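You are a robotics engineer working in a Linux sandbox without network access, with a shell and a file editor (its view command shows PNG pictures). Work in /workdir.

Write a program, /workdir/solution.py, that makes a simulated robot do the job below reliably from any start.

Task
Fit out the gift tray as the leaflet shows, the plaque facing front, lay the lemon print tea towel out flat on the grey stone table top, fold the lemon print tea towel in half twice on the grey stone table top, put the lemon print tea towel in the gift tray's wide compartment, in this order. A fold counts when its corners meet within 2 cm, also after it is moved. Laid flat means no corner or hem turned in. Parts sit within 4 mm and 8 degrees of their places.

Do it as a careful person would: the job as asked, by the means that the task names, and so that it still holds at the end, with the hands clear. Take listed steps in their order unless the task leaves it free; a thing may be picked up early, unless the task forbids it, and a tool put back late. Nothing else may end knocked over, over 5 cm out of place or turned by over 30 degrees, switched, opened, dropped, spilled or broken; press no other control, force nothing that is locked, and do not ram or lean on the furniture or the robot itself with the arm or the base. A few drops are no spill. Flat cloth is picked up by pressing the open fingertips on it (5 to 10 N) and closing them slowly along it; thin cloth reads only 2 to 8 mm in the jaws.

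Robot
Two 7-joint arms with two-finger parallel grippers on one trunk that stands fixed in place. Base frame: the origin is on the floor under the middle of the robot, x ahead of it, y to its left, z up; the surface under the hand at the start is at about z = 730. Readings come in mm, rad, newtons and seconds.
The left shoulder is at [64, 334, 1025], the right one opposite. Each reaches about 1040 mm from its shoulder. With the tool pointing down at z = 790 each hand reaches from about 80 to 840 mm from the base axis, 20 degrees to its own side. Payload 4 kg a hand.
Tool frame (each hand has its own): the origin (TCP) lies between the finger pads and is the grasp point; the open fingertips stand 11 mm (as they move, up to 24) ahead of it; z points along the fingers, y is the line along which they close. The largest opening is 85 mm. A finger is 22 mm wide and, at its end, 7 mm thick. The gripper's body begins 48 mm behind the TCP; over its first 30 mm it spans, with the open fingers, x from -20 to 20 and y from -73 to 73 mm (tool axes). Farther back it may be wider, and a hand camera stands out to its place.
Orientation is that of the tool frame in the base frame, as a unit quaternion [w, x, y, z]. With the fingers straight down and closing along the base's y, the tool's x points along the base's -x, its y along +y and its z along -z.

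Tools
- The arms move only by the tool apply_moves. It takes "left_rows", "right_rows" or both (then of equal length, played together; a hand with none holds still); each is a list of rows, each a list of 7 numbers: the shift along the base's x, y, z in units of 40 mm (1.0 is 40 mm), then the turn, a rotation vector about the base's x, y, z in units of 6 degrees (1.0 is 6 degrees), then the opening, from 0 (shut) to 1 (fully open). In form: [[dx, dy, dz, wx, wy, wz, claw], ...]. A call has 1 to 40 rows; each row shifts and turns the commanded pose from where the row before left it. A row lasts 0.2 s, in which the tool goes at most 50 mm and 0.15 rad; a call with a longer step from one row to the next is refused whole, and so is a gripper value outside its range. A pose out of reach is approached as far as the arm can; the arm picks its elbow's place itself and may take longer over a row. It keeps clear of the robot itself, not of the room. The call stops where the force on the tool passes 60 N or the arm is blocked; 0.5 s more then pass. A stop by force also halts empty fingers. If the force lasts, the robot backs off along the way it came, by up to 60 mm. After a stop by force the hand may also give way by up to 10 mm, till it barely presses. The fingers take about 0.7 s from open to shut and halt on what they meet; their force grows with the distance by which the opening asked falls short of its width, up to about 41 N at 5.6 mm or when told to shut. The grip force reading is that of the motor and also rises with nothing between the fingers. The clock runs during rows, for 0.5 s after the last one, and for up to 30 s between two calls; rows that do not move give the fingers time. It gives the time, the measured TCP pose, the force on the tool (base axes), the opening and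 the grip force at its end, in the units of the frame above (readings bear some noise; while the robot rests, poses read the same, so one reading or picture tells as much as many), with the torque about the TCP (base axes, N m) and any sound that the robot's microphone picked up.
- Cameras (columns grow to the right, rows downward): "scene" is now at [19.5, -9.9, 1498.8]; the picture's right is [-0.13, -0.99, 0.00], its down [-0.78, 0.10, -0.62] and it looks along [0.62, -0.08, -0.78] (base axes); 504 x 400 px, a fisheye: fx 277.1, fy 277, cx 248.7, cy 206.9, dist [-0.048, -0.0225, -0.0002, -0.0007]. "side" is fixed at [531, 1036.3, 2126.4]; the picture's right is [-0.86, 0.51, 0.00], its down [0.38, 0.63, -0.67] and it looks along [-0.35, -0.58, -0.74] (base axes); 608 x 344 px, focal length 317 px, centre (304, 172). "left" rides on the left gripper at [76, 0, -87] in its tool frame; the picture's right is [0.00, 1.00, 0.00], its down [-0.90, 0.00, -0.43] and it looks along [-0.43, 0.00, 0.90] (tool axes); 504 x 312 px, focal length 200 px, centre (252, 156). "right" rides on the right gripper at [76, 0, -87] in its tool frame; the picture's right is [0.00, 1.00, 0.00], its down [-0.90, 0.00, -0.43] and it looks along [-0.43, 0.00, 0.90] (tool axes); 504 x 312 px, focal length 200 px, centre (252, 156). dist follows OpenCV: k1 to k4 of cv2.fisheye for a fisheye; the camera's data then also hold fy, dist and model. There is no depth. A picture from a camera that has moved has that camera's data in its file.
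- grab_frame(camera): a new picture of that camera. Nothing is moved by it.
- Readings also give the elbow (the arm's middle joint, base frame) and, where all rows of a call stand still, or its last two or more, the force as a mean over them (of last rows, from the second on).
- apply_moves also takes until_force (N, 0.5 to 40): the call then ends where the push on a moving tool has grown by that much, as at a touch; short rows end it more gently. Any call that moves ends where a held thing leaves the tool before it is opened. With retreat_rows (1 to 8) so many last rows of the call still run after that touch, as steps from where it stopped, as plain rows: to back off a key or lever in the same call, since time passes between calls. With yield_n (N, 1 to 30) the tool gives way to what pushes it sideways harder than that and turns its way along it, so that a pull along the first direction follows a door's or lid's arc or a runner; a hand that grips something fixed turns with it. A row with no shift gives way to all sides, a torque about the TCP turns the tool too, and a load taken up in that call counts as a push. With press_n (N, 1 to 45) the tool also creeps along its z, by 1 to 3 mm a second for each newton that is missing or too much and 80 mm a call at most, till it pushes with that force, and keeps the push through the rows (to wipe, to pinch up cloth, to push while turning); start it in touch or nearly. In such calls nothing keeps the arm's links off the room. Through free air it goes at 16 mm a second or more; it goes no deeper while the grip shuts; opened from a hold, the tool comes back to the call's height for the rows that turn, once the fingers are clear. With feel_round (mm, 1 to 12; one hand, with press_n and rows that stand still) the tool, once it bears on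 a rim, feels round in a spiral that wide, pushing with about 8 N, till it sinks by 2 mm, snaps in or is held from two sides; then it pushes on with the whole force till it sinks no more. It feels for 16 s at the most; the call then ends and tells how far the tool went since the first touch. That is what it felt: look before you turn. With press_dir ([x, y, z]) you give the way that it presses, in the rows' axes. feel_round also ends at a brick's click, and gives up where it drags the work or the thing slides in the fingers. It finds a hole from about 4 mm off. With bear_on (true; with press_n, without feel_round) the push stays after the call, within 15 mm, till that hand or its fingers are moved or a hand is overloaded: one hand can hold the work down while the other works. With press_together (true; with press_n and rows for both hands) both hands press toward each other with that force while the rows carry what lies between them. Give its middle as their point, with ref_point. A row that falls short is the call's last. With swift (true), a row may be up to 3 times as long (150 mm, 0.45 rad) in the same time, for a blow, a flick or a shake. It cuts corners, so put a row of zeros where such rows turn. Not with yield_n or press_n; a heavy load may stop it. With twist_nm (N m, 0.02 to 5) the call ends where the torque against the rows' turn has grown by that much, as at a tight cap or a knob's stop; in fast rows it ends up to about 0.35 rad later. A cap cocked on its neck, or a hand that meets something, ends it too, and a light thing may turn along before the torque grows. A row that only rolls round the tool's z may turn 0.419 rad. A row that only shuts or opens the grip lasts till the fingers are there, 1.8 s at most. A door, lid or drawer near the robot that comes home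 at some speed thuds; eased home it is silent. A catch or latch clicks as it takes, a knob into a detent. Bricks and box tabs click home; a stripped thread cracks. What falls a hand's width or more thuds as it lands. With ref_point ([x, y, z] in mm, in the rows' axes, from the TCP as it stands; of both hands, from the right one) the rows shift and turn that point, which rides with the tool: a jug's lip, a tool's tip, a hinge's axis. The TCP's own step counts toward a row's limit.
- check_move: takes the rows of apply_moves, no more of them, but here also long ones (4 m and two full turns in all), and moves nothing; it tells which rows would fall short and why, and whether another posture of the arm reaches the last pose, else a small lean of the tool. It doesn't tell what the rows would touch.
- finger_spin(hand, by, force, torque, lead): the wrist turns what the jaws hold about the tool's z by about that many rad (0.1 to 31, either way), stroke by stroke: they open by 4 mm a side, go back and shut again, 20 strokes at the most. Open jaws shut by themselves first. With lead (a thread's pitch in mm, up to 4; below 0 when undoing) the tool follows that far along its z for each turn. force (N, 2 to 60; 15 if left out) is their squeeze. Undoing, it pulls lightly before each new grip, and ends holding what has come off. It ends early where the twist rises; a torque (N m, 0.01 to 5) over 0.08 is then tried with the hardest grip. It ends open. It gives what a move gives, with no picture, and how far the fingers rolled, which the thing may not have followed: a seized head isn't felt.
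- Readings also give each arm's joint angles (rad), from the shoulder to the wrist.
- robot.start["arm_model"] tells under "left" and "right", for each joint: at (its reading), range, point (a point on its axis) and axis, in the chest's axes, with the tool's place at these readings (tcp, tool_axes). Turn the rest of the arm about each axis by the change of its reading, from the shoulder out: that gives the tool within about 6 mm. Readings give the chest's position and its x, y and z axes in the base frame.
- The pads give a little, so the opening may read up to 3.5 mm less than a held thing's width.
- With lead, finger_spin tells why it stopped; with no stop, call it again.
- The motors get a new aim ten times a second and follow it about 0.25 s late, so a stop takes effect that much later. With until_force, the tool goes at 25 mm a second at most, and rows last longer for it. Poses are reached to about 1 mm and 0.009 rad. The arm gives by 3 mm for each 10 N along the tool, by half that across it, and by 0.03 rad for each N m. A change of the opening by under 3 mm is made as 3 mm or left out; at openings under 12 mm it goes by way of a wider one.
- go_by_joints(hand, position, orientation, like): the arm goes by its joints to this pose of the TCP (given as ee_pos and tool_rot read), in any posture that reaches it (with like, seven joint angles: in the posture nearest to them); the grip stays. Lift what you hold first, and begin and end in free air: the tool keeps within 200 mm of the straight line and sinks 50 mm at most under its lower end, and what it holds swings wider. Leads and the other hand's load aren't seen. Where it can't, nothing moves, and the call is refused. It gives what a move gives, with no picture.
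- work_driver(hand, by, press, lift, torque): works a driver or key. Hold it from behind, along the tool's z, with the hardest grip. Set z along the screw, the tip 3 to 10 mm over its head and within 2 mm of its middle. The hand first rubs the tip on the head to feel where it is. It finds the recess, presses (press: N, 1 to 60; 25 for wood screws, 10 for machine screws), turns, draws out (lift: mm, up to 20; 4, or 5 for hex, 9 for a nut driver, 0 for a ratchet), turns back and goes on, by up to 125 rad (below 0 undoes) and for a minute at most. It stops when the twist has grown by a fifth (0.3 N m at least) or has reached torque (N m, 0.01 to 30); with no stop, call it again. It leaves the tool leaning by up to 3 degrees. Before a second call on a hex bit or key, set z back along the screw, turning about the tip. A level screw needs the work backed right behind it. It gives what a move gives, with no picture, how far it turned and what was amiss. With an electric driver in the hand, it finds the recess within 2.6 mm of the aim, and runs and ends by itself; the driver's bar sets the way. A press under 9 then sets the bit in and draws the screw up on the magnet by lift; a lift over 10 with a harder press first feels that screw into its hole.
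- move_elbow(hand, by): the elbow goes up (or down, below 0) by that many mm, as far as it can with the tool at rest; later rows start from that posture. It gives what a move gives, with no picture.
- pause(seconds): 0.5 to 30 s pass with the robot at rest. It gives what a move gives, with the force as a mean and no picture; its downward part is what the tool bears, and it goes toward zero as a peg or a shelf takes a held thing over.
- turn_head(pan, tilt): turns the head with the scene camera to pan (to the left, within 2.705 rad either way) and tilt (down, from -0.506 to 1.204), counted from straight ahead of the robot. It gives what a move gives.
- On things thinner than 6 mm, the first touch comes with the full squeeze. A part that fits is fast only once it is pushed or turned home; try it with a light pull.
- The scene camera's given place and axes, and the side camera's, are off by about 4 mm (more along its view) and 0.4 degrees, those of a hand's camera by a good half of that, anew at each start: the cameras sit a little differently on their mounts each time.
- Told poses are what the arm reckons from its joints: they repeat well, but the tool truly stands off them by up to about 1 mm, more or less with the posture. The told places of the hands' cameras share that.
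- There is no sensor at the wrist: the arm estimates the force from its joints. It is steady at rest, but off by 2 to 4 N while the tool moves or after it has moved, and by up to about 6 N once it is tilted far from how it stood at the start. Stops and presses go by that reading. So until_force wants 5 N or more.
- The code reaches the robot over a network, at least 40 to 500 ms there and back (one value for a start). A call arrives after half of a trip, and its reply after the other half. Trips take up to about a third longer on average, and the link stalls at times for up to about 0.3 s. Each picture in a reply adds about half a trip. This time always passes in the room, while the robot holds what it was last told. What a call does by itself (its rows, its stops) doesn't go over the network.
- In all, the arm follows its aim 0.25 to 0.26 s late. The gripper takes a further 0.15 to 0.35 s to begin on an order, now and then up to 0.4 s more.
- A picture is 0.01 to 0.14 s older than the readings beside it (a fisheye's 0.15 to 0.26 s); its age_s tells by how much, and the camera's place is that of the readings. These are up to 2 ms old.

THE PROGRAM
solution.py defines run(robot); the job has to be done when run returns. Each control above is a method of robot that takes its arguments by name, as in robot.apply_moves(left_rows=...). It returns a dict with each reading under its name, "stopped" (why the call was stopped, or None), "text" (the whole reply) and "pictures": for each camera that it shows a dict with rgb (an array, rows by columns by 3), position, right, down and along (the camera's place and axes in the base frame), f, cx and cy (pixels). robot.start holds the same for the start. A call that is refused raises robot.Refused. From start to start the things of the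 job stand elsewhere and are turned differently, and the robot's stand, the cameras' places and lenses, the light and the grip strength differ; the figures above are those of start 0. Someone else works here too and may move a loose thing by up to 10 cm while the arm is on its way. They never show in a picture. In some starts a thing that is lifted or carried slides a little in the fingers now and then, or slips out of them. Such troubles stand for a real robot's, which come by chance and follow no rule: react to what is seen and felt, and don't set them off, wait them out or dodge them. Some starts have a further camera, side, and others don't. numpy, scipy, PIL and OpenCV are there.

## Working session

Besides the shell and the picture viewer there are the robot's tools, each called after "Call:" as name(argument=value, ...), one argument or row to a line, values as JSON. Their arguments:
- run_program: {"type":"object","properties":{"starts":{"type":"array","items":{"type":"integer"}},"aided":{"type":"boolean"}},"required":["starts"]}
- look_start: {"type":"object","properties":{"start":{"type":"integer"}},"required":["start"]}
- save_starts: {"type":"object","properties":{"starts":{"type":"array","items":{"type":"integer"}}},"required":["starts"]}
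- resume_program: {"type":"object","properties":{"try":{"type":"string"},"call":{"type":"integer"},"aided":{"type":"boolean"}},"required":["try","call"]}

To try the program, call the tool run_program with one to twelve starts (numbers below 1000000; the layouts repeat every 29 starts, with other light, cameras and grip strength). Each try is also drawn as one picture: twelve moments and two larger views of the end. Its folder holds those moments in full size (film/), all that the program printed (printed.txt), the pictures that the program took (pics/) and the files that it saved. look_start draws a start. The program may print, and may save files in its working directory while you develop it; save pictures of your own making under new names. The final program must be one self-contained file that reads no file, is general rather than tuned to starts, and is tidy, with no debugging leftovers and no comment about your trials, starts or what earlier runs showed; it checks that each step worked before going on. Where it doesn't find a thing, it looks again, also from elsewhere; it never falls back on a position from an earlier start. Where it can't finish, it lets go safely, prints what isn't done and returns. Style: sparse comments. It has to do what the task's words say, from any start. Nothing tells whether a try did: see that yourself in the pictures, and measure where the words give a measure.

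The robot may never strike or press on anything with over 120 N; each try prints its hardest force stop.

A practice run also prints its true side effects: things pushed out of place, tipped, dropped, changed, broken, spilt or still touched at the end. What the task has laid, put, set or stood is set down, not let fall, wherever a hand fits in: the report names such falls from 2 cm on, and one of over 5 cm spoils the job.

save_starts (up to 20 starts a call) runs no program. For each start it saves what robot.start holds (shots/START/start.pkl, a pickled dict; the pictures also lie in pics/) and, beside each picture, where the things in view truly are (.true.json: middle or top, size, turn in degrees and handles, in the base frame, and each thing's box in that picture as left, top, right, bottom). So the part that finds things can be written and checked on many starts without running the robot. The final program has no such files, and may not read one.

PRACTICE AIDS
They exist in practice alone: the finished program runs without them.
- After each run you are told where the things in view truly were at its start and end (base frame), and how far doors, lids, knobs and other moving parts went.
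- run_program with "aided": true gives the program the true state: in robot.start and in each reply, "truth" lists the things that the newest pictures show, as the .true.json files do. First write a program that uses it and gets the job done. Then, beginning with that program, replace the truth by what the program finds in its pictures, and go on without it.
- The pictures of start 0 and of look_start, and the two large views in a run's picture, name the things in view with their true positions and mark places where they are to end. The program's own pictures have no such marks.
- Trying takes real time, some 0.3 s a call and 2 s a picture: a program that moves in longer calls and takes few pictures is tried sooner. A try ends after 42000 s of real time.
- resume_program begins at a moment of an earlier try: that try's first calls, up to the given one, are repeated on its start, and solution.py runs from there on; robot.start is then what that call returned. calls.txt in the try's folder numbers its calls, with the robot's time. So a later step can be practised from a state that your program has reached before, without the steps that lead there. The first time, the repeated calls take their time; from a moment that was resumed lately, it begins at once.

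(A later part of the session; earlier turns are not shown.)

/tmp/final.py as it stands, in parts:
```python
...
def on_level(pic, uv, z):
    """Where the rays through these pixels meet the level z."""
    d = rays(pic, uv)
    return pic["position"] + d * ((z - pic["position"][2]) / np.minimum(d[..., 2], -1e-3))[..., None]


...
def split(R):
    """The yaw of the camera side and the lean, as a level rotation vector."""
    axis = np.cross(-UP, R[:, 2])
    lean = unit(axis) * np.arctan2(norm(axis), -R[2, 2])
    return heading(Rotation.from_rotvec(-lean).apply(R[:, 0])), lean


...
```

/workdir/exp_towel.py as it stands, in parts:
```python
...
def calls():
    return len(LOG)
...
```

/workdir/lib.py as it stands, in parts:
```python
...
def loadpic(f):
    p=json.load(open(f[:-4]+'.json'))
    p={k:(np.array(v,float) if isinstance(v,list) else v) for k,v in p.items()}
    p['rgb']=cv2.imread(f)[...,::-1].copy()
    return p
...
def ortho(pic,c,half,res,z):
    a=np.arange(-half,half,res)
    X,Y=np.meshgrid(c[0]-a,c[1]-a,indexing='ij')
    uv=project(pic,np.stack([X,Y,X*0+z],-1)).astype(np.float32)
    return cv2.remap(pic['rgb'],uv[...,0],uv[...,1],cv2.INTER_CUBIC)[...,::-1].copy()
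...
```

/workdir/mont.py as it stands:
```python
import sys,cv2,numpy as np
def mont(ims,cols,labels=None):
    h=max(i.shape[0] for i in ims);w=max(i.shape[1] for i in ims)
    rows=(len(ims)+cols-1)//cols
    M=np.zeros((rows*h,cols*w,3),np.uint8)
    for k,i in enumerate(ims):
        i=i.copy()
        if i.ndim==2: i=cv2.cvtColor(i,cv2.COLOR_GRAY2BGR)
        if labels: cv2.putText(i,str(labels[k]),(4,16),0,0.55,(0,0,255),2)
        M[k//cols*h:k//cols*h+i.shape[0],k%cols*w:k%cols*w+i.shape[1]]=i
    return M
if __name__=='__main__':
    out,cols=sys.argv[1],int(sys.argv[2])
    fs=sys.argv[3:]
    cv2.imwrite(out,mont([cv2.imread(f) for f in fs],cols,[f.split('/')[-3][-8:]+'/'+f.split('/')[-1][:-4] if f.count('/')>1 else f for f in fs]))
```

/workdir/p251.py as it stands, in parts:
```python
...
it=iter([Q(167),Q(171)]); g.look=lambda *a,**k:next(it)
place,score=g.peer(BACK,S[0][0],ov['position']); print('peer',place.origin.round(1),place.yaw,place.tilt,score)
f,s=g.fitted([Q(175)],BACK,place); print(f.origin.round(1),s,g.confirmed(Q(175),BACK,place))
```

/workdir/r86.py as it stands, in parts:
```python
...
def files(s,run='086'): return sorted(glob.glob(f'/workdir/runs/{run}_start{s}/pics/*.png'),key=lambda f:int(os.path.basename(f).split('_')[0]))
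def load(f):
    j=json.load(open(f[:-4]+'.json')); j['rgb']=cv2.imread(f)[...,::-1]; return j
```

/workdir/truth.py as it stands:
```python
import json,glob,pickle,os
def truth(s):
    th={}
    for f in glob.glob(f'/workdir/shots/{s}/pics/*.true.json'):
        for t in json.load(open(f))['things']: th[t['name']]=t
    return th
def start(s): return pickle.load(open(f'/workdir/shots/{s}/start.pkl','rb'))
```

Call:
run_program(
  starts=[247,252,253,254,255,256,257,258,259,260,261,262],
)

```text
start 247: the program ran to its end; ended at 2782 s after 1050 calls; force stops 0; side effects: none; picture: runs/087_start247/film.png
truly, at the start (base frame, mm): wooden gift tray middle [382.0, -733.0, 748.0], turned -105.0 degrees; tray divider middle [414.0, -79.0, 761.0], turned -111.0 degrees; blue gift cup middle [430.0, -28.0, 764.0], turned 26.0 degrees; yellow gift cup middle [345.0, 147.0, 749.0], turned 163.0 degrees; green gift cup middle [454.0, 111.0, 749.0], turned -25.0 degrees; citrus candle middle [366.0, 4.0, 764.0], turned 101.0 degrees; gift plaque middle [560.0, -40.0, 768.0], turned -111.0 degrees; lemon print tea towel middle [326.0, -336.0, 747.0], its own corners [[409.0, -349.0, 731.0], [319.0, -222.0, 731.0], [219.0, -442.0, 731.0], [429.0, -414.0, 732.0]], 31% lying open; grey stone table top top [605.0, -354.0, 730.0], turned 85.0 degrees; gift tray's wide compartment top [394.0, -689.0, 736.0], turned -105.0 degrees; cup board middle [436.0, -22.0, 740.0], turned -111.0 degrees; gift tray leaflet middle [760.0, -667.0, 863.0], turned -92.0 degrees
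truly, at the end (base frame, mm): wooden gift tray middle [385.0, -734.0, 748.0], turned -104.0 degrees; tray divider middle [372.0, -787.0, 759.0], turned -104.0 degrees; blue gift cup middle [265.0, -807.0, 764.0], turned -24.0 degrees; yellow gift cup middle [321.0, -821.0, 764.0], turned 41.0 degrees; green gift cup middle [377.0, -836.0, 764.0], turned -65.0 degrees; citrus candle middle [434.0, -850.0, 765.0], turned 85.0 degrees; gift plaque middle [473.0, -860.0, 768.0], turned -104.0 degrees; lemon print tea towel middle [440.0, -46.0, 732.0], its own corners [[267.0, -198.0, 731.0], [301.0, 181.0, 731.0], [617.0, 155.0, 731.0], [562.0, -215.0, 731.0]], 86% lying open; grey stone table top top [605.0, -354.0, 730.0], turned 85.0 degrees; gift tray's wide compartment top [397.0, -689.0, 736.0], turned -104.0 degrees; cup board middle [844.0, -60.0, 740.0], turned -95.0 degrees
Not done: lay out the towel, fold it twice and put it in the tray; slide the tray and the board back (it takes too long).

start 252: the program ran to its end; ended at 2647 s after 1035 calls; force stops 0; side effects: none; picture: runs/087_start252/film.png
truly, at the start (base frame, mm): wooden gift tray middle [377.0, -712.0, 748.0], turned -88.0 degrees; tray divider middle [456.0, -33.0, 761.0], turned -74.0 degrees; blue gift cup middle [388.0, 15.0, 764.0], turned -74.0 degrees; yellow gift cup middle [383.0, 84.0, 764.0], turned 66.0 degrees; green gift cup middle [317.0, -9.0, 764.0], turned 95.0 degrees; citrus candle middle [499.0, 118.0, 764.0], turned -174.0 degrees; gift plaque middle [548.0, 86.0, 768.0], turned -74.0 degrees; lemon print tea towel middle [346.0, -298.0, 746.0], its own corners [[427.0, -288.0, 731.0], [316.0, -179.0, 731.0], [286.0, -429.0, 731.0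], [463.0, -319.0, 735.0]], 32% lying open; grey stone table top top [596.0, -313.0, 730.0], turned 88.0 degrees; gift tray's wide compartment top [375.0, -666.0, 736.0], turned -88.0 degrees; cup board middle [439.0, 25.0, 740.0], turned -74.0 degrees
truly, at the end (base frame, mm): wooden gift tray middle [379.0, -712.0, 748.0], turned -87.0 degrees; tray divider middle [381.0, -766.0, 759.0], turned -87.0 degrees; blue gift cup middle [286.0, -817.0, 764.0], turned -41.0 degrees; yellow gift cup middle [344.0, -814.0, 764.0], turned 100.0 degrees; green gift cup middle [402.0, -812.0, 764.0], turned 68.0 degrees; citrus candle middle [460.0, -810.0, 765.0], turned 174.0 degrees; gift plaque middle [500.0, -806.0, 768.0], turned -87.0 degrees; lemon print tea towel middle [475.0, -103.0, 737.0], its own corners [[608.0, -107.0, 736.0], [268.0, -158.0, 739.0], [303.0, 64.0, 731.0], [582.0, -10.0, 731.0]], 59% lying open; grey stone table top top [596.0, -313.0, 730.0], turned 88.0 degrees; gift tray's wide compartment top [377.0, -666.0, 736.0], turned -87.0 degrees
Not done: lay out the towel, fold it twice and put it in the tray; slide the tray and the board back (it takes too long).

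start 253: the program ran to its end; ended at 1702 s after 671 calls; force stops 0; side effects: none; picture: runs/087_start253/film.png
truly, at the start (base frame, mm): wooden gift tray middle [433.0, -463.0, 748.0], turned -12.0 degrees; tray divider middle [409.0, 219.0, 761.0], turned -95.0 degrees; blue gift cup middle [331.0, 294.0, 764.0], turned -149.0 degrees; yellow gift cup middle [421.0, 333.0, 764.0], turned -95.0 degrees; green gift cup middle [292.0, 419.0, 749.0], turned -179.0 degrees; citrus candle middle [457.0, 272.0, 764.0], turned -174.0 degrees; gift plaque middle [537.0, 296.0, 768.0], turned -95.0 degrees; lemon print tea towel middle [382.0, -77.0, 746.0], its own corners [[462.0, -63.0, 731.0], [337.0, 30.0, 731.0], [333.0, -209.0, 731.0], [502.0, -123.0, 731.0]], 32% lying open; grey stone table top top [610.0, -61.0, 730.0], turned 88.0 degrees; gift tray's wide compartment top [388.0, -454.0, 736.0], turned -12.0 degrees; cup board middle [413.0, 278.0, 740.0], turned -95.0 degrees; gift tray leaflet middle [810.0, -354.0, 863.0], turned -90.0 degrees
truly, at the end (base frame, mm): wooden gift tray middle [434.0, -470.0, 748.0], turned -14.0 degrees; tray divider middle [488.0, -484.0, 759.0], turned -14.0 degrees; blue gift cup middle [509.0, -589.0, 764.0], turned -36.0 degrees; yellow gift cup middle [523.0, -533.0, 764.0], turned -94.0 degrees; green gift cup middle [537.0, -476.0, 764.0], turned -171.0 degrees; citrus candle middle [551.0, -420.0, 765.0], turned -151.0 degrees; gift plaque middle [561.0, -381.0, 768.0], turned -14.0 degrees; lemon print tea towel middle [394.0, -458.0, 743.0], its own corners [[296.0, -541.0, 743.0], [290.0, -530.0, 742.0], [291.0, -536.0, 738.0], [292.0, -543.0, 737.0]], 25% lying open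; grey stone table top top [610.0, -61.0, 730.0], turned 88.0 degrees; gift tray's wide compartment top [390.0, -459.0, 736.0], turned -14.0 degrees; folded blue t-shirt middle [622.0, 764.0, 781.0], turned -92.0 degrees; terracotta tile middle [428.0, 779.0, 734.0], turned -92.0 degrees; folded blue t-shirt middle [623.0, 759.0, 761.0], turned -91.0 degrees; cup board middle [409.0, 278.0, 740.0], turned -94.0 degrees

start 254: the program ran to its end; ended at 3000 s after 1073 calls; force stops 0; side effects: none; picture: runs/087_start254/film.png
truly, at the start (base frame, mm): wooden gift tray middle [379.0, -824.0, 748.0], turned -98.0 degrees; tray divider middle [404.0, -121.0, 761.0], turned -94.0 degrees; blue gift cup middle [356.0, -53.0, 764.0], turned -94.0 degrees; yellow gift cup middle [295.0, -66.0, 764.0], turned 179.0 degrees; green gift cup middle [375.0, 18.0, 764.0], turned 149.0 degrees; citrus candle middle [478.0, -40.0, 764.0], turned 104.0 degrees; gift plaque middle [531.0, -41.0, 768.0], turned -94.0 degrees; lemon print tea towel middle [369.0, -438.0, 748.0], its own corners [[456.0, -414.0, 731.0], [336.0, -317.0, 731.0], [320.0, -567.0, 731.0], [479.0, -455.0, 731.0]], 30% lying open; grey stone table top top [593.0, -425.0, 730.0], turned 85.0 degrees; gift tray's wide compartment top [385.0, -778.0, 736.0], turned -98.0 degrees; cup board middle [408.0, -61.0, 740.0], turned -94.0 degrees; gift tray leaflet middle [792.0, -778.0, 863.0], turned -96.0 degrees
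truly, at the end (base frame, mm): wooden gift tray middle [379.0, -824.0, 748.0], turned -98.0 degrees; tray divider middle [370.0, -878.0, 759.0], turned -98.0 degrees; blue gift cup middle [267.0, -910.0, 764.0], turned -72.0 degrees; yellow gift cup middle [325.0, -918.0, 764.0], turned -144.0 degrees; green gift cup middle [382.0, -926.0, 764.0], turned -174.0 degrees; citrus candle middle [440.0, -935.0, 765.0], turned 66.0 degrees; gift plaque middle [479.0, -941.0, 768.0], turned -98.0 degrees; lemon print tea towel middle [425.0, -100.0, 732.0], its own corners [[568.0, -333.0, 734.0], [589.0, 117.0, 736.0], [277.0, 125.0, 733.0], [258.0, -311.0, 731.0]], 97% lying open; grey stone table top top [593.0, -425.0, 730.0], turned 85.0 degrees; gift tray's wide compartment top [385.0, -778.0, 736.0], turned -98.0 degrees; terracotta tile middle [458.0, 423.0, 734.0], turned -95.0 degrees; folded blue t-shirt middle [651.0, 397.0, 781.0], turned -95.0 degrees; folded blue t-shirt middle [651.0, 392.0, 761.0], turned -94.0 degrees; folded blue t-shirt middle [650.0, 398.0, 740.0], turned -96.0 degrees
Not done: lay out the towel, fold it twice and put it in the tray; slide the tray and the board back (it takes too long).

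start 255: the program ran to its end; ended at 2618 s after 1038 calls; force stops 0; side effects: none; picture: runs/087_start255/film.png
truly, at the start (base frame, mm): wooden gift tray middle [583.0, -475.0, 748.0], turned -81.0 degrees; tray divider middle [402.0, 209.0, 761.0], turned -90.0 degrees; blue gift cup middle [350.0, 274.0, 764.0], turned -90.0 degrees; yellow gift cup middle [434.0, 337.0, 764.0], turned 115.0 degrees; green gift cup middle [273.0, 337.0, 764.0], turned -67.0 degrees; citrus candle middle [290.0, 257.0, 764.0], turned 101.0 degrees; gift plaque middle [524.0, 297.0, 768.0], turned -90.0 degrees; lemon print tea towel middle [499.0, -72.0, 747.0], its own corners [[572.0, -43.0, 731.0], [434.0, 21.0, 731.0], [466.0, -215.0, 731.0], [638.0, -32.0, 731.0]], 34% lying open; grey stone table top top [640.0, -46.0, 730.0], turned 95.0 degrees; gift tray's wide compartment top [576.0, -430.0, 736.0], turned -81.0 degrees; cup board middle [402.0, 269.0, 740.0], turned -90.0 degrees
truly, at the end (base frame, mm): wooden gift tray middle [582.0, -474.0, 748.0], turned -81.0 degrees; tray divider middle [591.0, -529.0, 759.0], turned -81.0 degrees; blue gift cup middle [501.0, -589.0, 764.0], turned 25.0 degrees; yellow gift cup middle [558.0, -581.0, 764.0], turned 20.0 degrees; green gift cup middle [616.0, -571.0, 764.0], turned 33.0 degrees; citrus candle middle [673.0, -562.0, 765.0], turned 6.0 degrees; gift plaque middle [712.0, -556.0, 768.0], turned -81.0 degrees; lemon print tea towel middle [439.0, -23.0, 732.0], its own corners [[282.0, -246.0, 731.0], [305.0, 184.0, 731.0], [597.0, 202.0, 732.0], [584.0, -234.0, 731.0]], 99% lying open; grey stone table top top [640.0, -46.0, 730.0], turned 95.0 degrees; gift tray's wide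 compartment top [575.0, -429.0, 736.0], turned -81.0 degrees; cup board middle [842.0, 312.0, 740.0], turned -84.0 degrees
Not done: lay out the towel, fold it twice and put it in the tray; slide the tray and the board back (it takes too long).

start 256: the program ran to its end; ended at 3187 s after 1351 calls; force stops 0; side effects: none; picture: runs/087_start256/film.png
truly, at the start (base frame, mm): wooden gift tray middle [415.0, -796.0, 748.0], turned -90.0 degrees; tray divider middle [389.0, -108.0, 761.0], turned -86.0 degrees; blue gift cup middle [447.0, 84.0, 749.0], turned 145.0 degrees; yellow gift cup middle [363.0, 83.0, 749.0], turned -161.0 degrees; green gift cup middle [290.0, 22.0, 764.0], turned -33.0 degrees; citrus candle middle [248.0, -54.0, 764.0], turned 1.0 degrees; gift plaque middle [505.0, -12.0, 768.0], turned -86.0 degrees; lemon print tea towel middle [344.0, -372.0, 747.0], its own corners [[426.0, -361.0, 731.0], [324.0, -251.0, 731.0], [281.0, -489.0, 731.0], [473.0, -464.0, 731.0]], 31% lying open; grey stone table top top [619.0, -378.0, 730.0], turned 94.0 degrees; gift tray's wide compartment top [415.0, -750.0, 736.0], turned -90.0 degrees; gift tray leaflet middle [815.0, -593.0, 863.0], turned -90.0 degrees; cup board middle [385.0, -49.0, 740.0], turned -86.0 degrees
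truly, at the end (base frame, mm): wooden gift tray middle [420.0, -796.0, 748.0], turned -89.0 degrees; tray divider middle [421.0, -851.0, 759.0], turned -89.0 degrees; blue gift cup middle [323.0, -898.0, 764.0], turned -83.0 degrees; yellow gift cup middle [381.0, -898.0, 764.0], turned 39.0 degrees; green gift cup middle [439.0, -897.0, 764.0], turned 133.0 degrees; citrus candle middle [498.0, -896.0, 765.0], turned -140.0 degrees; gift plaque middle [537.0, -895.0, 768.0], turned -89.0 degrees; lemon print tea towel middle [422.0, -749.0, 742.0], its own corners [[303.0, -689.0, 743.0], [316.0, -677.0, 747.0], [321.0, -669.0, 744.0], [319.0, -668.0, 743.0]], 26% lying open; grey stone table top top [619.0, -378.0, 730.0], turned 94.0 degrees; gift tray's wide compartment top [419.0, -750.0, 736.0], turned -89.0 degrees; folded blue t-shirt middle [546.0, 444.0, 781.0], turned -86.0 degrees; folded blue t-shirt middle [547.0, 439.0, 761.0], turned -85.0 degrees; terracotta tile middle [352.0, 439.0, 734.0], turned -86.0 degrees; folded blue t-shirt middle [545.0, 445.0, 740.0], turned -87.0 degrees
Not done: the towel does not lie neatly in the wide compartment.

start 257: the program ran to its end; ended at 2613 s after 1011 calls; force stops 0; side effects: none; picture: runs/087_start257/film.png
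truly, at the start (base frame, mm): wooden gift tray middle [530.0, -739.0, 748.0], turned -81.0 degrees; tray divider middle [390.0, -92.0, 761.0], turned -76.0 degrees; blue gift cup middle [367.0, -37.0, 764.0], turned 100.0 degrees; yellow gift cup middle [355.0, 87.0, 749.0], turned 173.0 degrees; green gift cup middle [260.0, -42.0, 764.0], turned 141.0 degrees; citrus candle middle [431.0, -15.0, 764.0], turned -76.0 degrees; gift plaque middle [487.0, 23.0, 768.0], turned -76.0 degrees; lemon print tea towel middle [369.0, -321.0, 747.0], its own corners [[455.0, -302.0, 731.0], [334.0, -204.0, 731.0], [301.0, -451.0, 731.0], [530.0, -398.0, 731.0]], 35% lying open; grey stone table top top [644.0, -335.0, 730.0], turned 97.0 degrees; gift tray's wide compartment top [523.0, -693.0, 736.0], turned -81.0 degrees; cup board middle [376.0, -34.0, 740.0], turned -76.0 degrees
truly, at the end (base frame, mm): wooden gift tray middle [528.0, -739.0, 748.0], turned -81.0 degrees; tray divider middle [536.0, -793.0, 759.0], turned -81.0 degrees; blue gift cup middle [446.0, -853.0, 764.0], turned 82.0 degrees; yellow gift cup middle [504.0, -844.0, 764.0], turned -129.0 degrees; green gift cup middle [561.0, -835.0, 764.0], turned 87.0 degrees; citrus candle middle [619.0, -826.0, 765.0], turned -125.0 degrees; gift plaque middle [659.0, -820.0, 768.0], turned -81.0 degrees; lemon print tea towel middle [442.0, -38.0, 740.0], its own corners [[406.0, -271.0, 736.0], [421.0, 84.0, 732.0], [460.0, 92.0, 731.0], [437.0, -133.0, 731.0]], 40% lying open; grey stone table top top [644.0, -335.0, 730.0], turned 97.0 degrees; gift tray's wide compartment top [521.0, -693.0, 736.0], turned -81.0 degrees; folded blue t-shirt middle [534.0, 482.0, 781.0], turned -83.0 degrees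; folded blue t-shirt middle [536.0, 478.0, 761.0], turned -82.0 degrees; folded blue t-shirt middle [533.0, 484.0, 740.0], turned -85.0 degrees; terracotta tile middle [340.0, 470.0, 734.0], turned -83.0 degrees
Not done: lay out the towel, fold it twice and put it in the tray; slide the tray and the board back (it takes too long).

start 258: the program ran to its end; ended at 2224 s after 939 calls; force stops 0; side effects: none; picture: runs/087_start258/film.png
truly, at the start (base frame, mm): wooden gift tray middle [392.0, -834.0, 748.0], turned -88.0 degrees; tray divider middle [396.0, -130.0, 761.0], turned -77.0 degrees; blue gift cup middle [360.0, -77.0, 764.0], turned -97.0 degrees; yellow gift cup middle [323.0, -9.0, 764.0], turned 164.0 degrees; green gift cup middle [277.0, -109.0, 764.0], turned 107.0 degrees; citrus candle middle [435.0, -11.0, 764.0], turned 77.0 degrees; gift plaque middle [496.0, -17.0, 768.0], turned -77.0 degrees; lemon print tea towel middle [376.0, -494.0, 748.0], its own corners [[454.0, -462.0, 731.0], [320.0, -385.0, 731.0], [327.0, -635.0, 731.0], [471.0, -481.0, 736.0]], 30% lying open; grey stone table top top [579.0, -449.0, 730.0], turned 87.0 degrees; gift tray's wide compartment top [390.0, -788.0, 736.0], turned -88.0 degrees; cup board middle [383.0, -71.0, 740.0], turned -77.0 degrees; gift tray leaflet middle [764.0, -756.0, 863.0], turned -100.0 degrees
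truly, at the end (base frame, mm): wooden gift tray middle [397.0, -835.0, 748.0], turned -87.0 degrees; tray divider middle [401.0, -890.0, 759.0], turned -87.0 degrees; blue gift cup middle [305.0, -941.0, 764.0], turned -135.0 degrees; yellow gift cup middle [363.0, -938.0, 764.0], turned -147.0 degrees; green gift cup middle [421.0, -935.0, 764.0], turned -90.0 degrees; citrus candle middle [480.0, -932.0, 765.0], turned 51.0 degrees; gift plaque middle [519.0, -929.0, 768.0], turned -87.0 degrees; lemon print tea towel middle [393.0, -791.0, 741.0], its own corners [[280.0, -722.0, 742.0], [279.0, -736.0, 748.0], [281.0, -724.0, 737.0], [279.0, -723.0, 739.0]], 25% lying open; grey stone table top top [579.0, -449.0, 730.0], turned 87.0 degrees; gift tray's wide compartment top [395.0, -789.0, 736.0], turned -87.0 degrees; terracotta tile middle [410.0, 393.0, 734.0], turned -93.0 degrees; folded blue t-shirt middle [604.0, 375.0, 781.0], turned -92.0 degrees; folded blue t-shirt middle [604.0, 370.0, 761.0], turned -91.0 degrees; folded blue t-shirt middle [603.0, 376.0, 740.0], turned -94.0 degrees

start 259: the program ran to its end; ended at 3125 s after 1193 calls; force stops 0; side effects: none; picture: runs/087_start259/film.png
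truly, at the start (base frame, mm): wooden gift tray middle [491.0, -524.0, 748.0], turned -90.0 degrees; tray divider middle [404.0, 177.0, 761.0], turned -94.0 degrees; blue gift cup middle [345.0, 239.0, 764.0], turned -166.0 degrees; yellow gift cup middle [385.0, 365.0, 749.0], turned -2.0 degrees; green gift cup middle [273.0, 248.0, 764.0], turned 43.0 degrees; citrus candle middle [475.0, 238.0, 764.0], turned 23.0 degrees; gift plaque middle [532.0, 255.0, 768.0], turned -94.0 degrees; lemon print tea towel middle [437.0, -141.0, 748.0], its own corners [[517.0, -114.0, 731.0], [392.0, -20.0, 731.0], [409.0, -274.0, 731.0], [544.0, -132.0, 742.0]], 30% lying open; grey stone table top top [630.0, -94.0, 730.0], turned 92.0 degrees; gift tray's wide compartment top [491.0, -478.0, 736.0], turned -90.0 degrees; cup board middle [408.0, 237.0, 740.0], turned -94.0 degrees; gift tray leaflet middle [868.0, -356.0, 863.0], turned -101.0 degrees
truly, at the end (base frame, mm): wooden gift tray middle [491.0, -524.0, 748.0], turned -90.0 degrees; tray divider middle [491.0, -579.0, 759.0], turned -90.0 degrees; blue gift cup middle [393.0, -625.0, 764.0], turned 104.0 degrees; yellow gift cup middle [451.0, -625.0, 764.0], turned -165.0 degrees; green gift cup middle [509.0, -625.0, 764.0], turned 149.0 degrees; citrus candle middle [567.0, -624.0, 765.0], turned -22.0 degrees; gift plaque middle [607.0, -624.0, 768.0], turned -90.0 degrees; lemon print tea towel middle [493.0, -481.0, 742.0], its own corners [[387.0, -416.0, 738.0], [382.0, -420.0, 737.0], [391.0, -403.0, 739.0], [392.0, -406.0, 737.0]], 25% lying open; grey stone table top top [630.0, -94.0, 730.0], turned 92.0 degrees; gift tray's wide compartment top [490.0, -478.0, 736.0], turned -90.0 degrees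; folded blue t-shirt middle [588.0, 729.0, 781.0], turned -88.0 degrees; terracotta tile middle [393.0, 732.0, 734.0], turned -88.0 degrees; folded blue t-shirt middle [589.0, 724.0, 761.0], turned -87.0 degrees; folded blue t-shirt middle [587.0, 731.0, 740.0], turned -89.0 degrees

start 260: the program ran to its end; ended at 2505 s after 985 calls; force stops 0; side effects: none; picture: runs/087_start260/film.png
truly, at the start (base frame, mm): wooden gift tray middle [455.0, -429.0, 748.0], turned -105.0 degrees; tray divider middle [406.0, 243.0, 761.0], turned -92.0 degrees; blue gift cup middle [356.0, 310.0, 764.0], turned -92.0 degrees; yellow gift cup middle [466.0, 381.0, 764.0], turned 21.0 degrees; green gift cup middle [344.0, 431.0, 749.0], turned -172.0 degrees; citrus candle middle [479.0, 282.0, 764.0], turned -4.0 degrees; gift plaque middle [531.0, 328.0, 768.0], turned -92.0 degrees; lemon print tea towel middle [381.0, 36.0, 749.0], its own corners [[472.0, 42.0, 731.0], [353.0, 150.0, 731.0], [330.0, -84.0, 731.0], [491.0, 27.0, 742.0]], 30% lying open; grey stone table top top [608.0, -48.0, 730.0], turned 88.0 degrees; gift tray's wide compartment top [467.0, -385.0, 736.0], turned -105.0 degrees; cup board middle [408.0, 303.0, 740.0], turned -92.0 degrees
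truly, at the end (base frame, mm): wooden gift tray middle [456.0, -429.0, 748.0], turned -105.0 degrees; tray divider middle [442.0, -482.0, 759.0], turned -105.0 degrees; blue gift cup middle [335.0, -502.0, 764.0], turned -61.0 degrees; yellow gift cup middle [392.0, -517.0, 764.0], turned 97.0 degrees; green gift cup middle [448.0, -531.0, 764.0], turned 63.0 degrees; citrus candle middle [503.0, -545.0, 765.0], turned -18.0 degrees; gift plaque middle [543.0, -556.0, 768.0], turned -104.0 degrees; lemon print tea towel middle [474.0, -388.0, 744.0], its own corners [[402.0, -286.0, 737.0], [400.0, -286.0, 738.0], [401.0, -283.0, 740.0], [390.0, -296.0, 742.0]], 24% lying open; grey stone table top top [608.0, -48.0, 730.0], turned 88.0 degrees; gift tray's wide compartment top [467.0, -385.0, 736.0], turned -105.0 degrees; cup board middle [414.0, 300.0, 740.0], turned -92.0 degrees; folded blue t-shirt middle [618.0, 777.0, 781.0], turned -92.0 degrees; terracotta tile middle [424.0, 792.0, 734.0], turned -92.0 degrees; folded blue t-shirt middle [618.0, 771.0, 761.0], turned -90.0 degrees
Not done: the towel does not lie neatly in the wide compartment.

start 261: the program ran to its end; ended at 1158 s after 466 calls; force stops 0; side effects: none; picture: runs/087_start261/film.png
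truly, at the start (base frame, mm): wooden gift tray middle [465.0, -780.0, 748.0], turned 173.0 degrees; tray divider middle [443.0, -98.0, 761.0], turned -68.0 degrees; blue gift cup middle [286.0, -14.0, 764.0], turned 73.0 degrees; yellow gift cup middle [380.0, 7.0, 764.0], turned 30.0 degrees; green gift cup middle [416.0, 103.0, 749.0], turned -119.0 degrees; citrus candle middle [472.0, 3.0, 764.0], turned 39.0 degrees; gift plaque middle [522.0, 30.0, 768.0], turned -68.0 degrees; lemon print tea towel middle [443.0, -405.0, 748.0], its own corners [[508.0, -369.0, 731.0], [385.0, -299.0, 731.0], [418.0, -551.0, 731.0], [574.0, -447.0, 731.0]], 32% lying open; grey stone table top top [635.0, -362.0, 730.0], turned 91.0 degrees; gift tray's wide compartment top [511.0, -786.0, 736.0], turned 173.0 degrees; cup board middle [420.0, -42.0, 740.0], turned -68.0 degrees
truly, at the end (base frame, mm): wooden gift tray middle [461.0, -774.0, 748.0], turned 174.0 degrees; tray divider middle [406.0, -769.0, 759.0], turned 174.0 degrees; blue gift cup middle [370.0, -666.0, 764.0], turned -48.0 degrees; yellow gift cup middle [364.0, -724.0, 764.0], turned -105.0 degrees; green gift cup middle [358.0, -782.0, 764.0], turned -130.0 degrees; citrus candle middle [353.0, -840.0, 765.0], turned -67.0 degrees; gift plaque middle [349.0, -879.0, 768.0], turned 174.0 degrees; lemon print tea towel middle [500.0, -781.0, 742.0], its own corners [[594.0, -687.0, 739.0], [585.0, -675.0, 739.0], [583.0, -678.0, 742.0], [592.0, -705.0, 741.0]], 26% lying open; grey stone table top top [635.0, -362.0, 730.0], turned 91.0 degrees; gift tray's wide compartment top [506.0, -779.0, 736.0], turned 174.0 degrees; terracotta tile middle [414.0, 469.0, 734.0], turned -89.0 degrees; folded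 blue t-shirt middle [608.0, 462.0, 781.0], turned -89.0 degrees; folded blue t-shirt middle [609.0, 457.0, 761.0], turned -88.0 degrees; folded blue t-shirt middle [607.0, 463.0, 740.0], turned -90.0 degrees

start 262: the program ran to its end; ended at 2955 s after 1220 calls; force stops 0; side effects: none; picture: runs/087_start262/film.png
truly, at the start (base frame, mm): wooden gift tray middle [509.0, -490.0, 748.0], turned 166.0 degrees; tray divider middle [460.0, 176.0, 761.0], turned -71.0 degrees; blue gift cup middle [479.0, 233.0, 764.0], turned 126.0 degrees; yellow gift cup middle [493.0, 328.0, 764.0], turned -86.0 degrees; green gift cup middle [313.0, 215.0, 764.0], turned -147.0 degrees; citrus candle middle [374.0, 284.0, 764.0], turned -24.0 degrees; gift plaque middle [546.0, 300.0, 768.0], turned -71.0 degrees; lemon print tea towel middle [486.0, -84.0, 749.0], its own corners [[571.0, -56.0, 731.0], [427.0, 23.0, 731.0], [437.0, -220.0, 731.0], [622.0, -195.0, 732.0]], 34% lying open; grey stone table top top [637.0, -68.0, 730.0], turned 93.0 degrees; gift tray's wide compartment top [554.0, -501.0, 736.0], turned 166.0 degrees; cup board middle [440.0, 233.0, 740.0], turned -71.0 degrees; gift tray leaflet middle [826.0, -336.0, 863.0], turned -80.0 degrees
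truly, at the end (base frame, mm): wooden gift tray middle [512.0, -488.0, 748.0], turned 167.0 degrees; tray divider middle [458.0, -476.0, 759.0], turned 167.0 degrees; blue gift cup middle [436.0, -369.0, 764.0], turned 161.0 degrees; yellow gift cup middle [422.0, -426.0, 764.0], turned 119.0 degrees; green gift cup middle [409.0, -482.0, 764.0], turned 65.0 degrees; citrus candle middle [397.0, -539.0, 765.0], turned 30.0 degrees; gift plaque middle [387.0, -581.0, 768.0], turned 167.0 degrees; lemon print tea towel middle [501.0, 3.0, 732.0], its own corners [[350.0, 224.0, 735.0], [373.0, -203.0, 731.0], [623.0, -209.0, 731.0], [622.0, 228.0, 731.0]], 94% lying open; grey stone table top top [637.0, -68.0, 730.0], turned 93.0 degrees; gift tray's wide compartment top [557.0, -498.0, 736.0], turned 167.0 degrees; cup board middle [850.0, 254.0, 740.0], turned -87.0 degrees; gift tray leaflet middle [826.0, -336.0, 863.0], turned -80.0 degrees
Not done: lay out the towel, fold it twice and put it in the tray; slide the tray and the board back (it takes too long).
```

```bash
cd /workdir && cp -r src src_087 && cat m87.py r86.py | head -70; sed -n 500,530p runs/087_start255/calls.txt | cut -c1-200
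```

```text
from lib import *
from r86 import files,END
def stages(s):
    F=files(s); k=max(i for i,f in enumerate(F) if 'left' in f); n=lambda f:int(os.path.basename(f).split('_')[0])
    j=max(i for i in range(k) if 'left' in F[i] and n(F[i+1])==n(F[i])+1)
    return F[j+2],F[k-1],F[k+2],F[k+3]
def crop(f,half=140,res=1.0):
    p=loadpic(f); c=on_level(p,[p['cx'],p['cy']-45],738.)
    im=ortho(p,c,260,res,738.).astype(float); m=((im[...,1]-im[...,0])/(im.sum(-1)/3+1)>0.13)&((im[...,2]-im[...,1])/(im.sum(-1)/3+1)<0.16)
    m=blobs(opened(closed(m,9),12))[0]; (u,v),sz,a=cv2.minAreaRect(np.argwhere(m)[:,::-1].astype(np.float32))
    if sz[0]>sz[1]: a-=90
    M=cv2.getRotationMatrix2D((u,v),a,1); M[:,2]+=np.array([100,140])-(u,v)
    return cv2.warpAffine(im.astype(np.uint8),M,(200,280))
if __name__=='__main__':
    T=[]
    for s in (240,241,242,244,245,248,250,243):
        col=[crop(f) for f in stages(s)[:3]]; cv2.putText(col[0],str(s),(70,20),0,0.6,(0,0,255),2); T.append(np.vstack(col))
    cv2.imwrite('/tmp/m.png',np.hstack(T))
import glob,json,os,re,numpy as np,cv2
END={240:((505,-488,-86),[[387,-386,745],[399,-366,740],[393,-369,737],[377,-387,743]]),
241:((415,-480,-166),[[513,-354,739],[512,-354,737],[493,-354,748],[515,-356,741]]),
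242:((456,-480,-179),[[585,-376,741],[582,-378,739],[570,-382,744],[581,-381,742]]),
243:((389,-878,-93),[[295,-749,737],[296,-744,738],[300,-744,740],[301,-752,748]]),
244:((482,-713,-70),[[343,-632,737],[346,-633,739],[347,-626,742],[351,-645,752]]),
245:((499,-428,-93),[[411,-295,743],[425,-283,738],[428,-283,737],[420,-291,737]]),
246:((408,-628,-82),[[285,-524,737],[287,-514,737],[296,-515,743],[300,-520,744]]),
248:((487,-651,170),[[613,-566,756],[627,-574,745],[631,-575,738],[618,-594,737]]),
250:((535,-526,-82),[[415,-429,737],[411,-423,737],[409,-426,741],[410,-440,745]]),
251:((501,-768,-95),[[408,-637,739],[406,-649,741],[408,-643,737],[406,-640,738]])}
def files(s,run='086'): return sorted(glob.glob(f'/workdir/runs/{run}_start{s}/pics/*.png'),key=lambda f:int(os.path.basename(f).split('_')[0]))
def load(f):
    j=json.load(open(f[:-4]+'.json')); j['rgb']=cv2.imread(f)[...,::-1]; return j
500 1147.8 s apply_moves
501 1156.4 s apply_moves
502 1158.4 s apply_moves
503 1160.8 s apply_moves
504 1163.0 s apply_moves
505 1164.3 s apply_moves
506 1166.7 s apply_moves
507 1167.5 s apply_moves
508 1168.8 s apply_moves
509 1168.9 s grab_frame
510 1170.8 s apply_moves
511 1170.9 s grab_frame
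512 1172.3 s apply_moves
513 1176.1 s apply_moves
514 1176.2 s grab_frame
515 1180.4 s apply_moves
516 1182.0 s move_elbow
517 1183.0 s move_elbow
518 1186.2 s apply_moves
519 1187.9 s move_elbow
520 1189.0 s move_elbow
521 1190.8 s apply_moves
522 1192.9 s apply_moves
523 1195.1 s apply_moves
524 1205.7 s apply_moves
525 1209.2 s apply_moves
526 1210.8 s apply_moves
527 1220.2 s apply_moves
528 1224.8 s apply_moves
529 1227.3 s apply_moves
530 1229.0 s apply_moves
```

```bash
cd /workdir && cat > s87.py <<'EOF'
from lib import *
from r86 import files
def seq(s):
    T=[]; tm={int(l.split()[0]):float(l.split()[1]) for l in open(f'runs/087_start{s}/calls.txt') if l[0].isdigit()}
    for f in files(s,'087'):
        n=int(os.path.basename(f).split('_')[0])
        if n<150 or 'scene' in f: continue
        j=json.load(open(f[:-4]+'.json'))
        if j['position'][2]<1030: continue
        p=loadpic(f); c=on_level(p,[p['cx'],p['cy']-46],730.); im=cv2.resize(ortho(p,c,290,2.,732.),(116,116),interpolation=cv2.INTER_AREA)
        cv2.putText(im,'%d%s'%(n,'L'*('left' in f)),(1,11),0,0.42,(0,0,255),1); T.append(im)
    T+=[T[0]*0]*(-len(T)%16)
    return np.vstack([np.hstack(T[i:i+16]) for i in range(0,len(T),16)]+[np.full((6,116*16,3),255,np.uint8)])
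if __name__=='__main__':
    for k,S in enumerate(((247,252,254),(255,257,262))): cv2.imwrite('/tmp/m%d.png'%k,np.vstack([seq(s) for s in S]))
EOF
time python3 s87.py
```

```text
real	0m9.963s
user	0m6.847s
sys	0m0.836s
```

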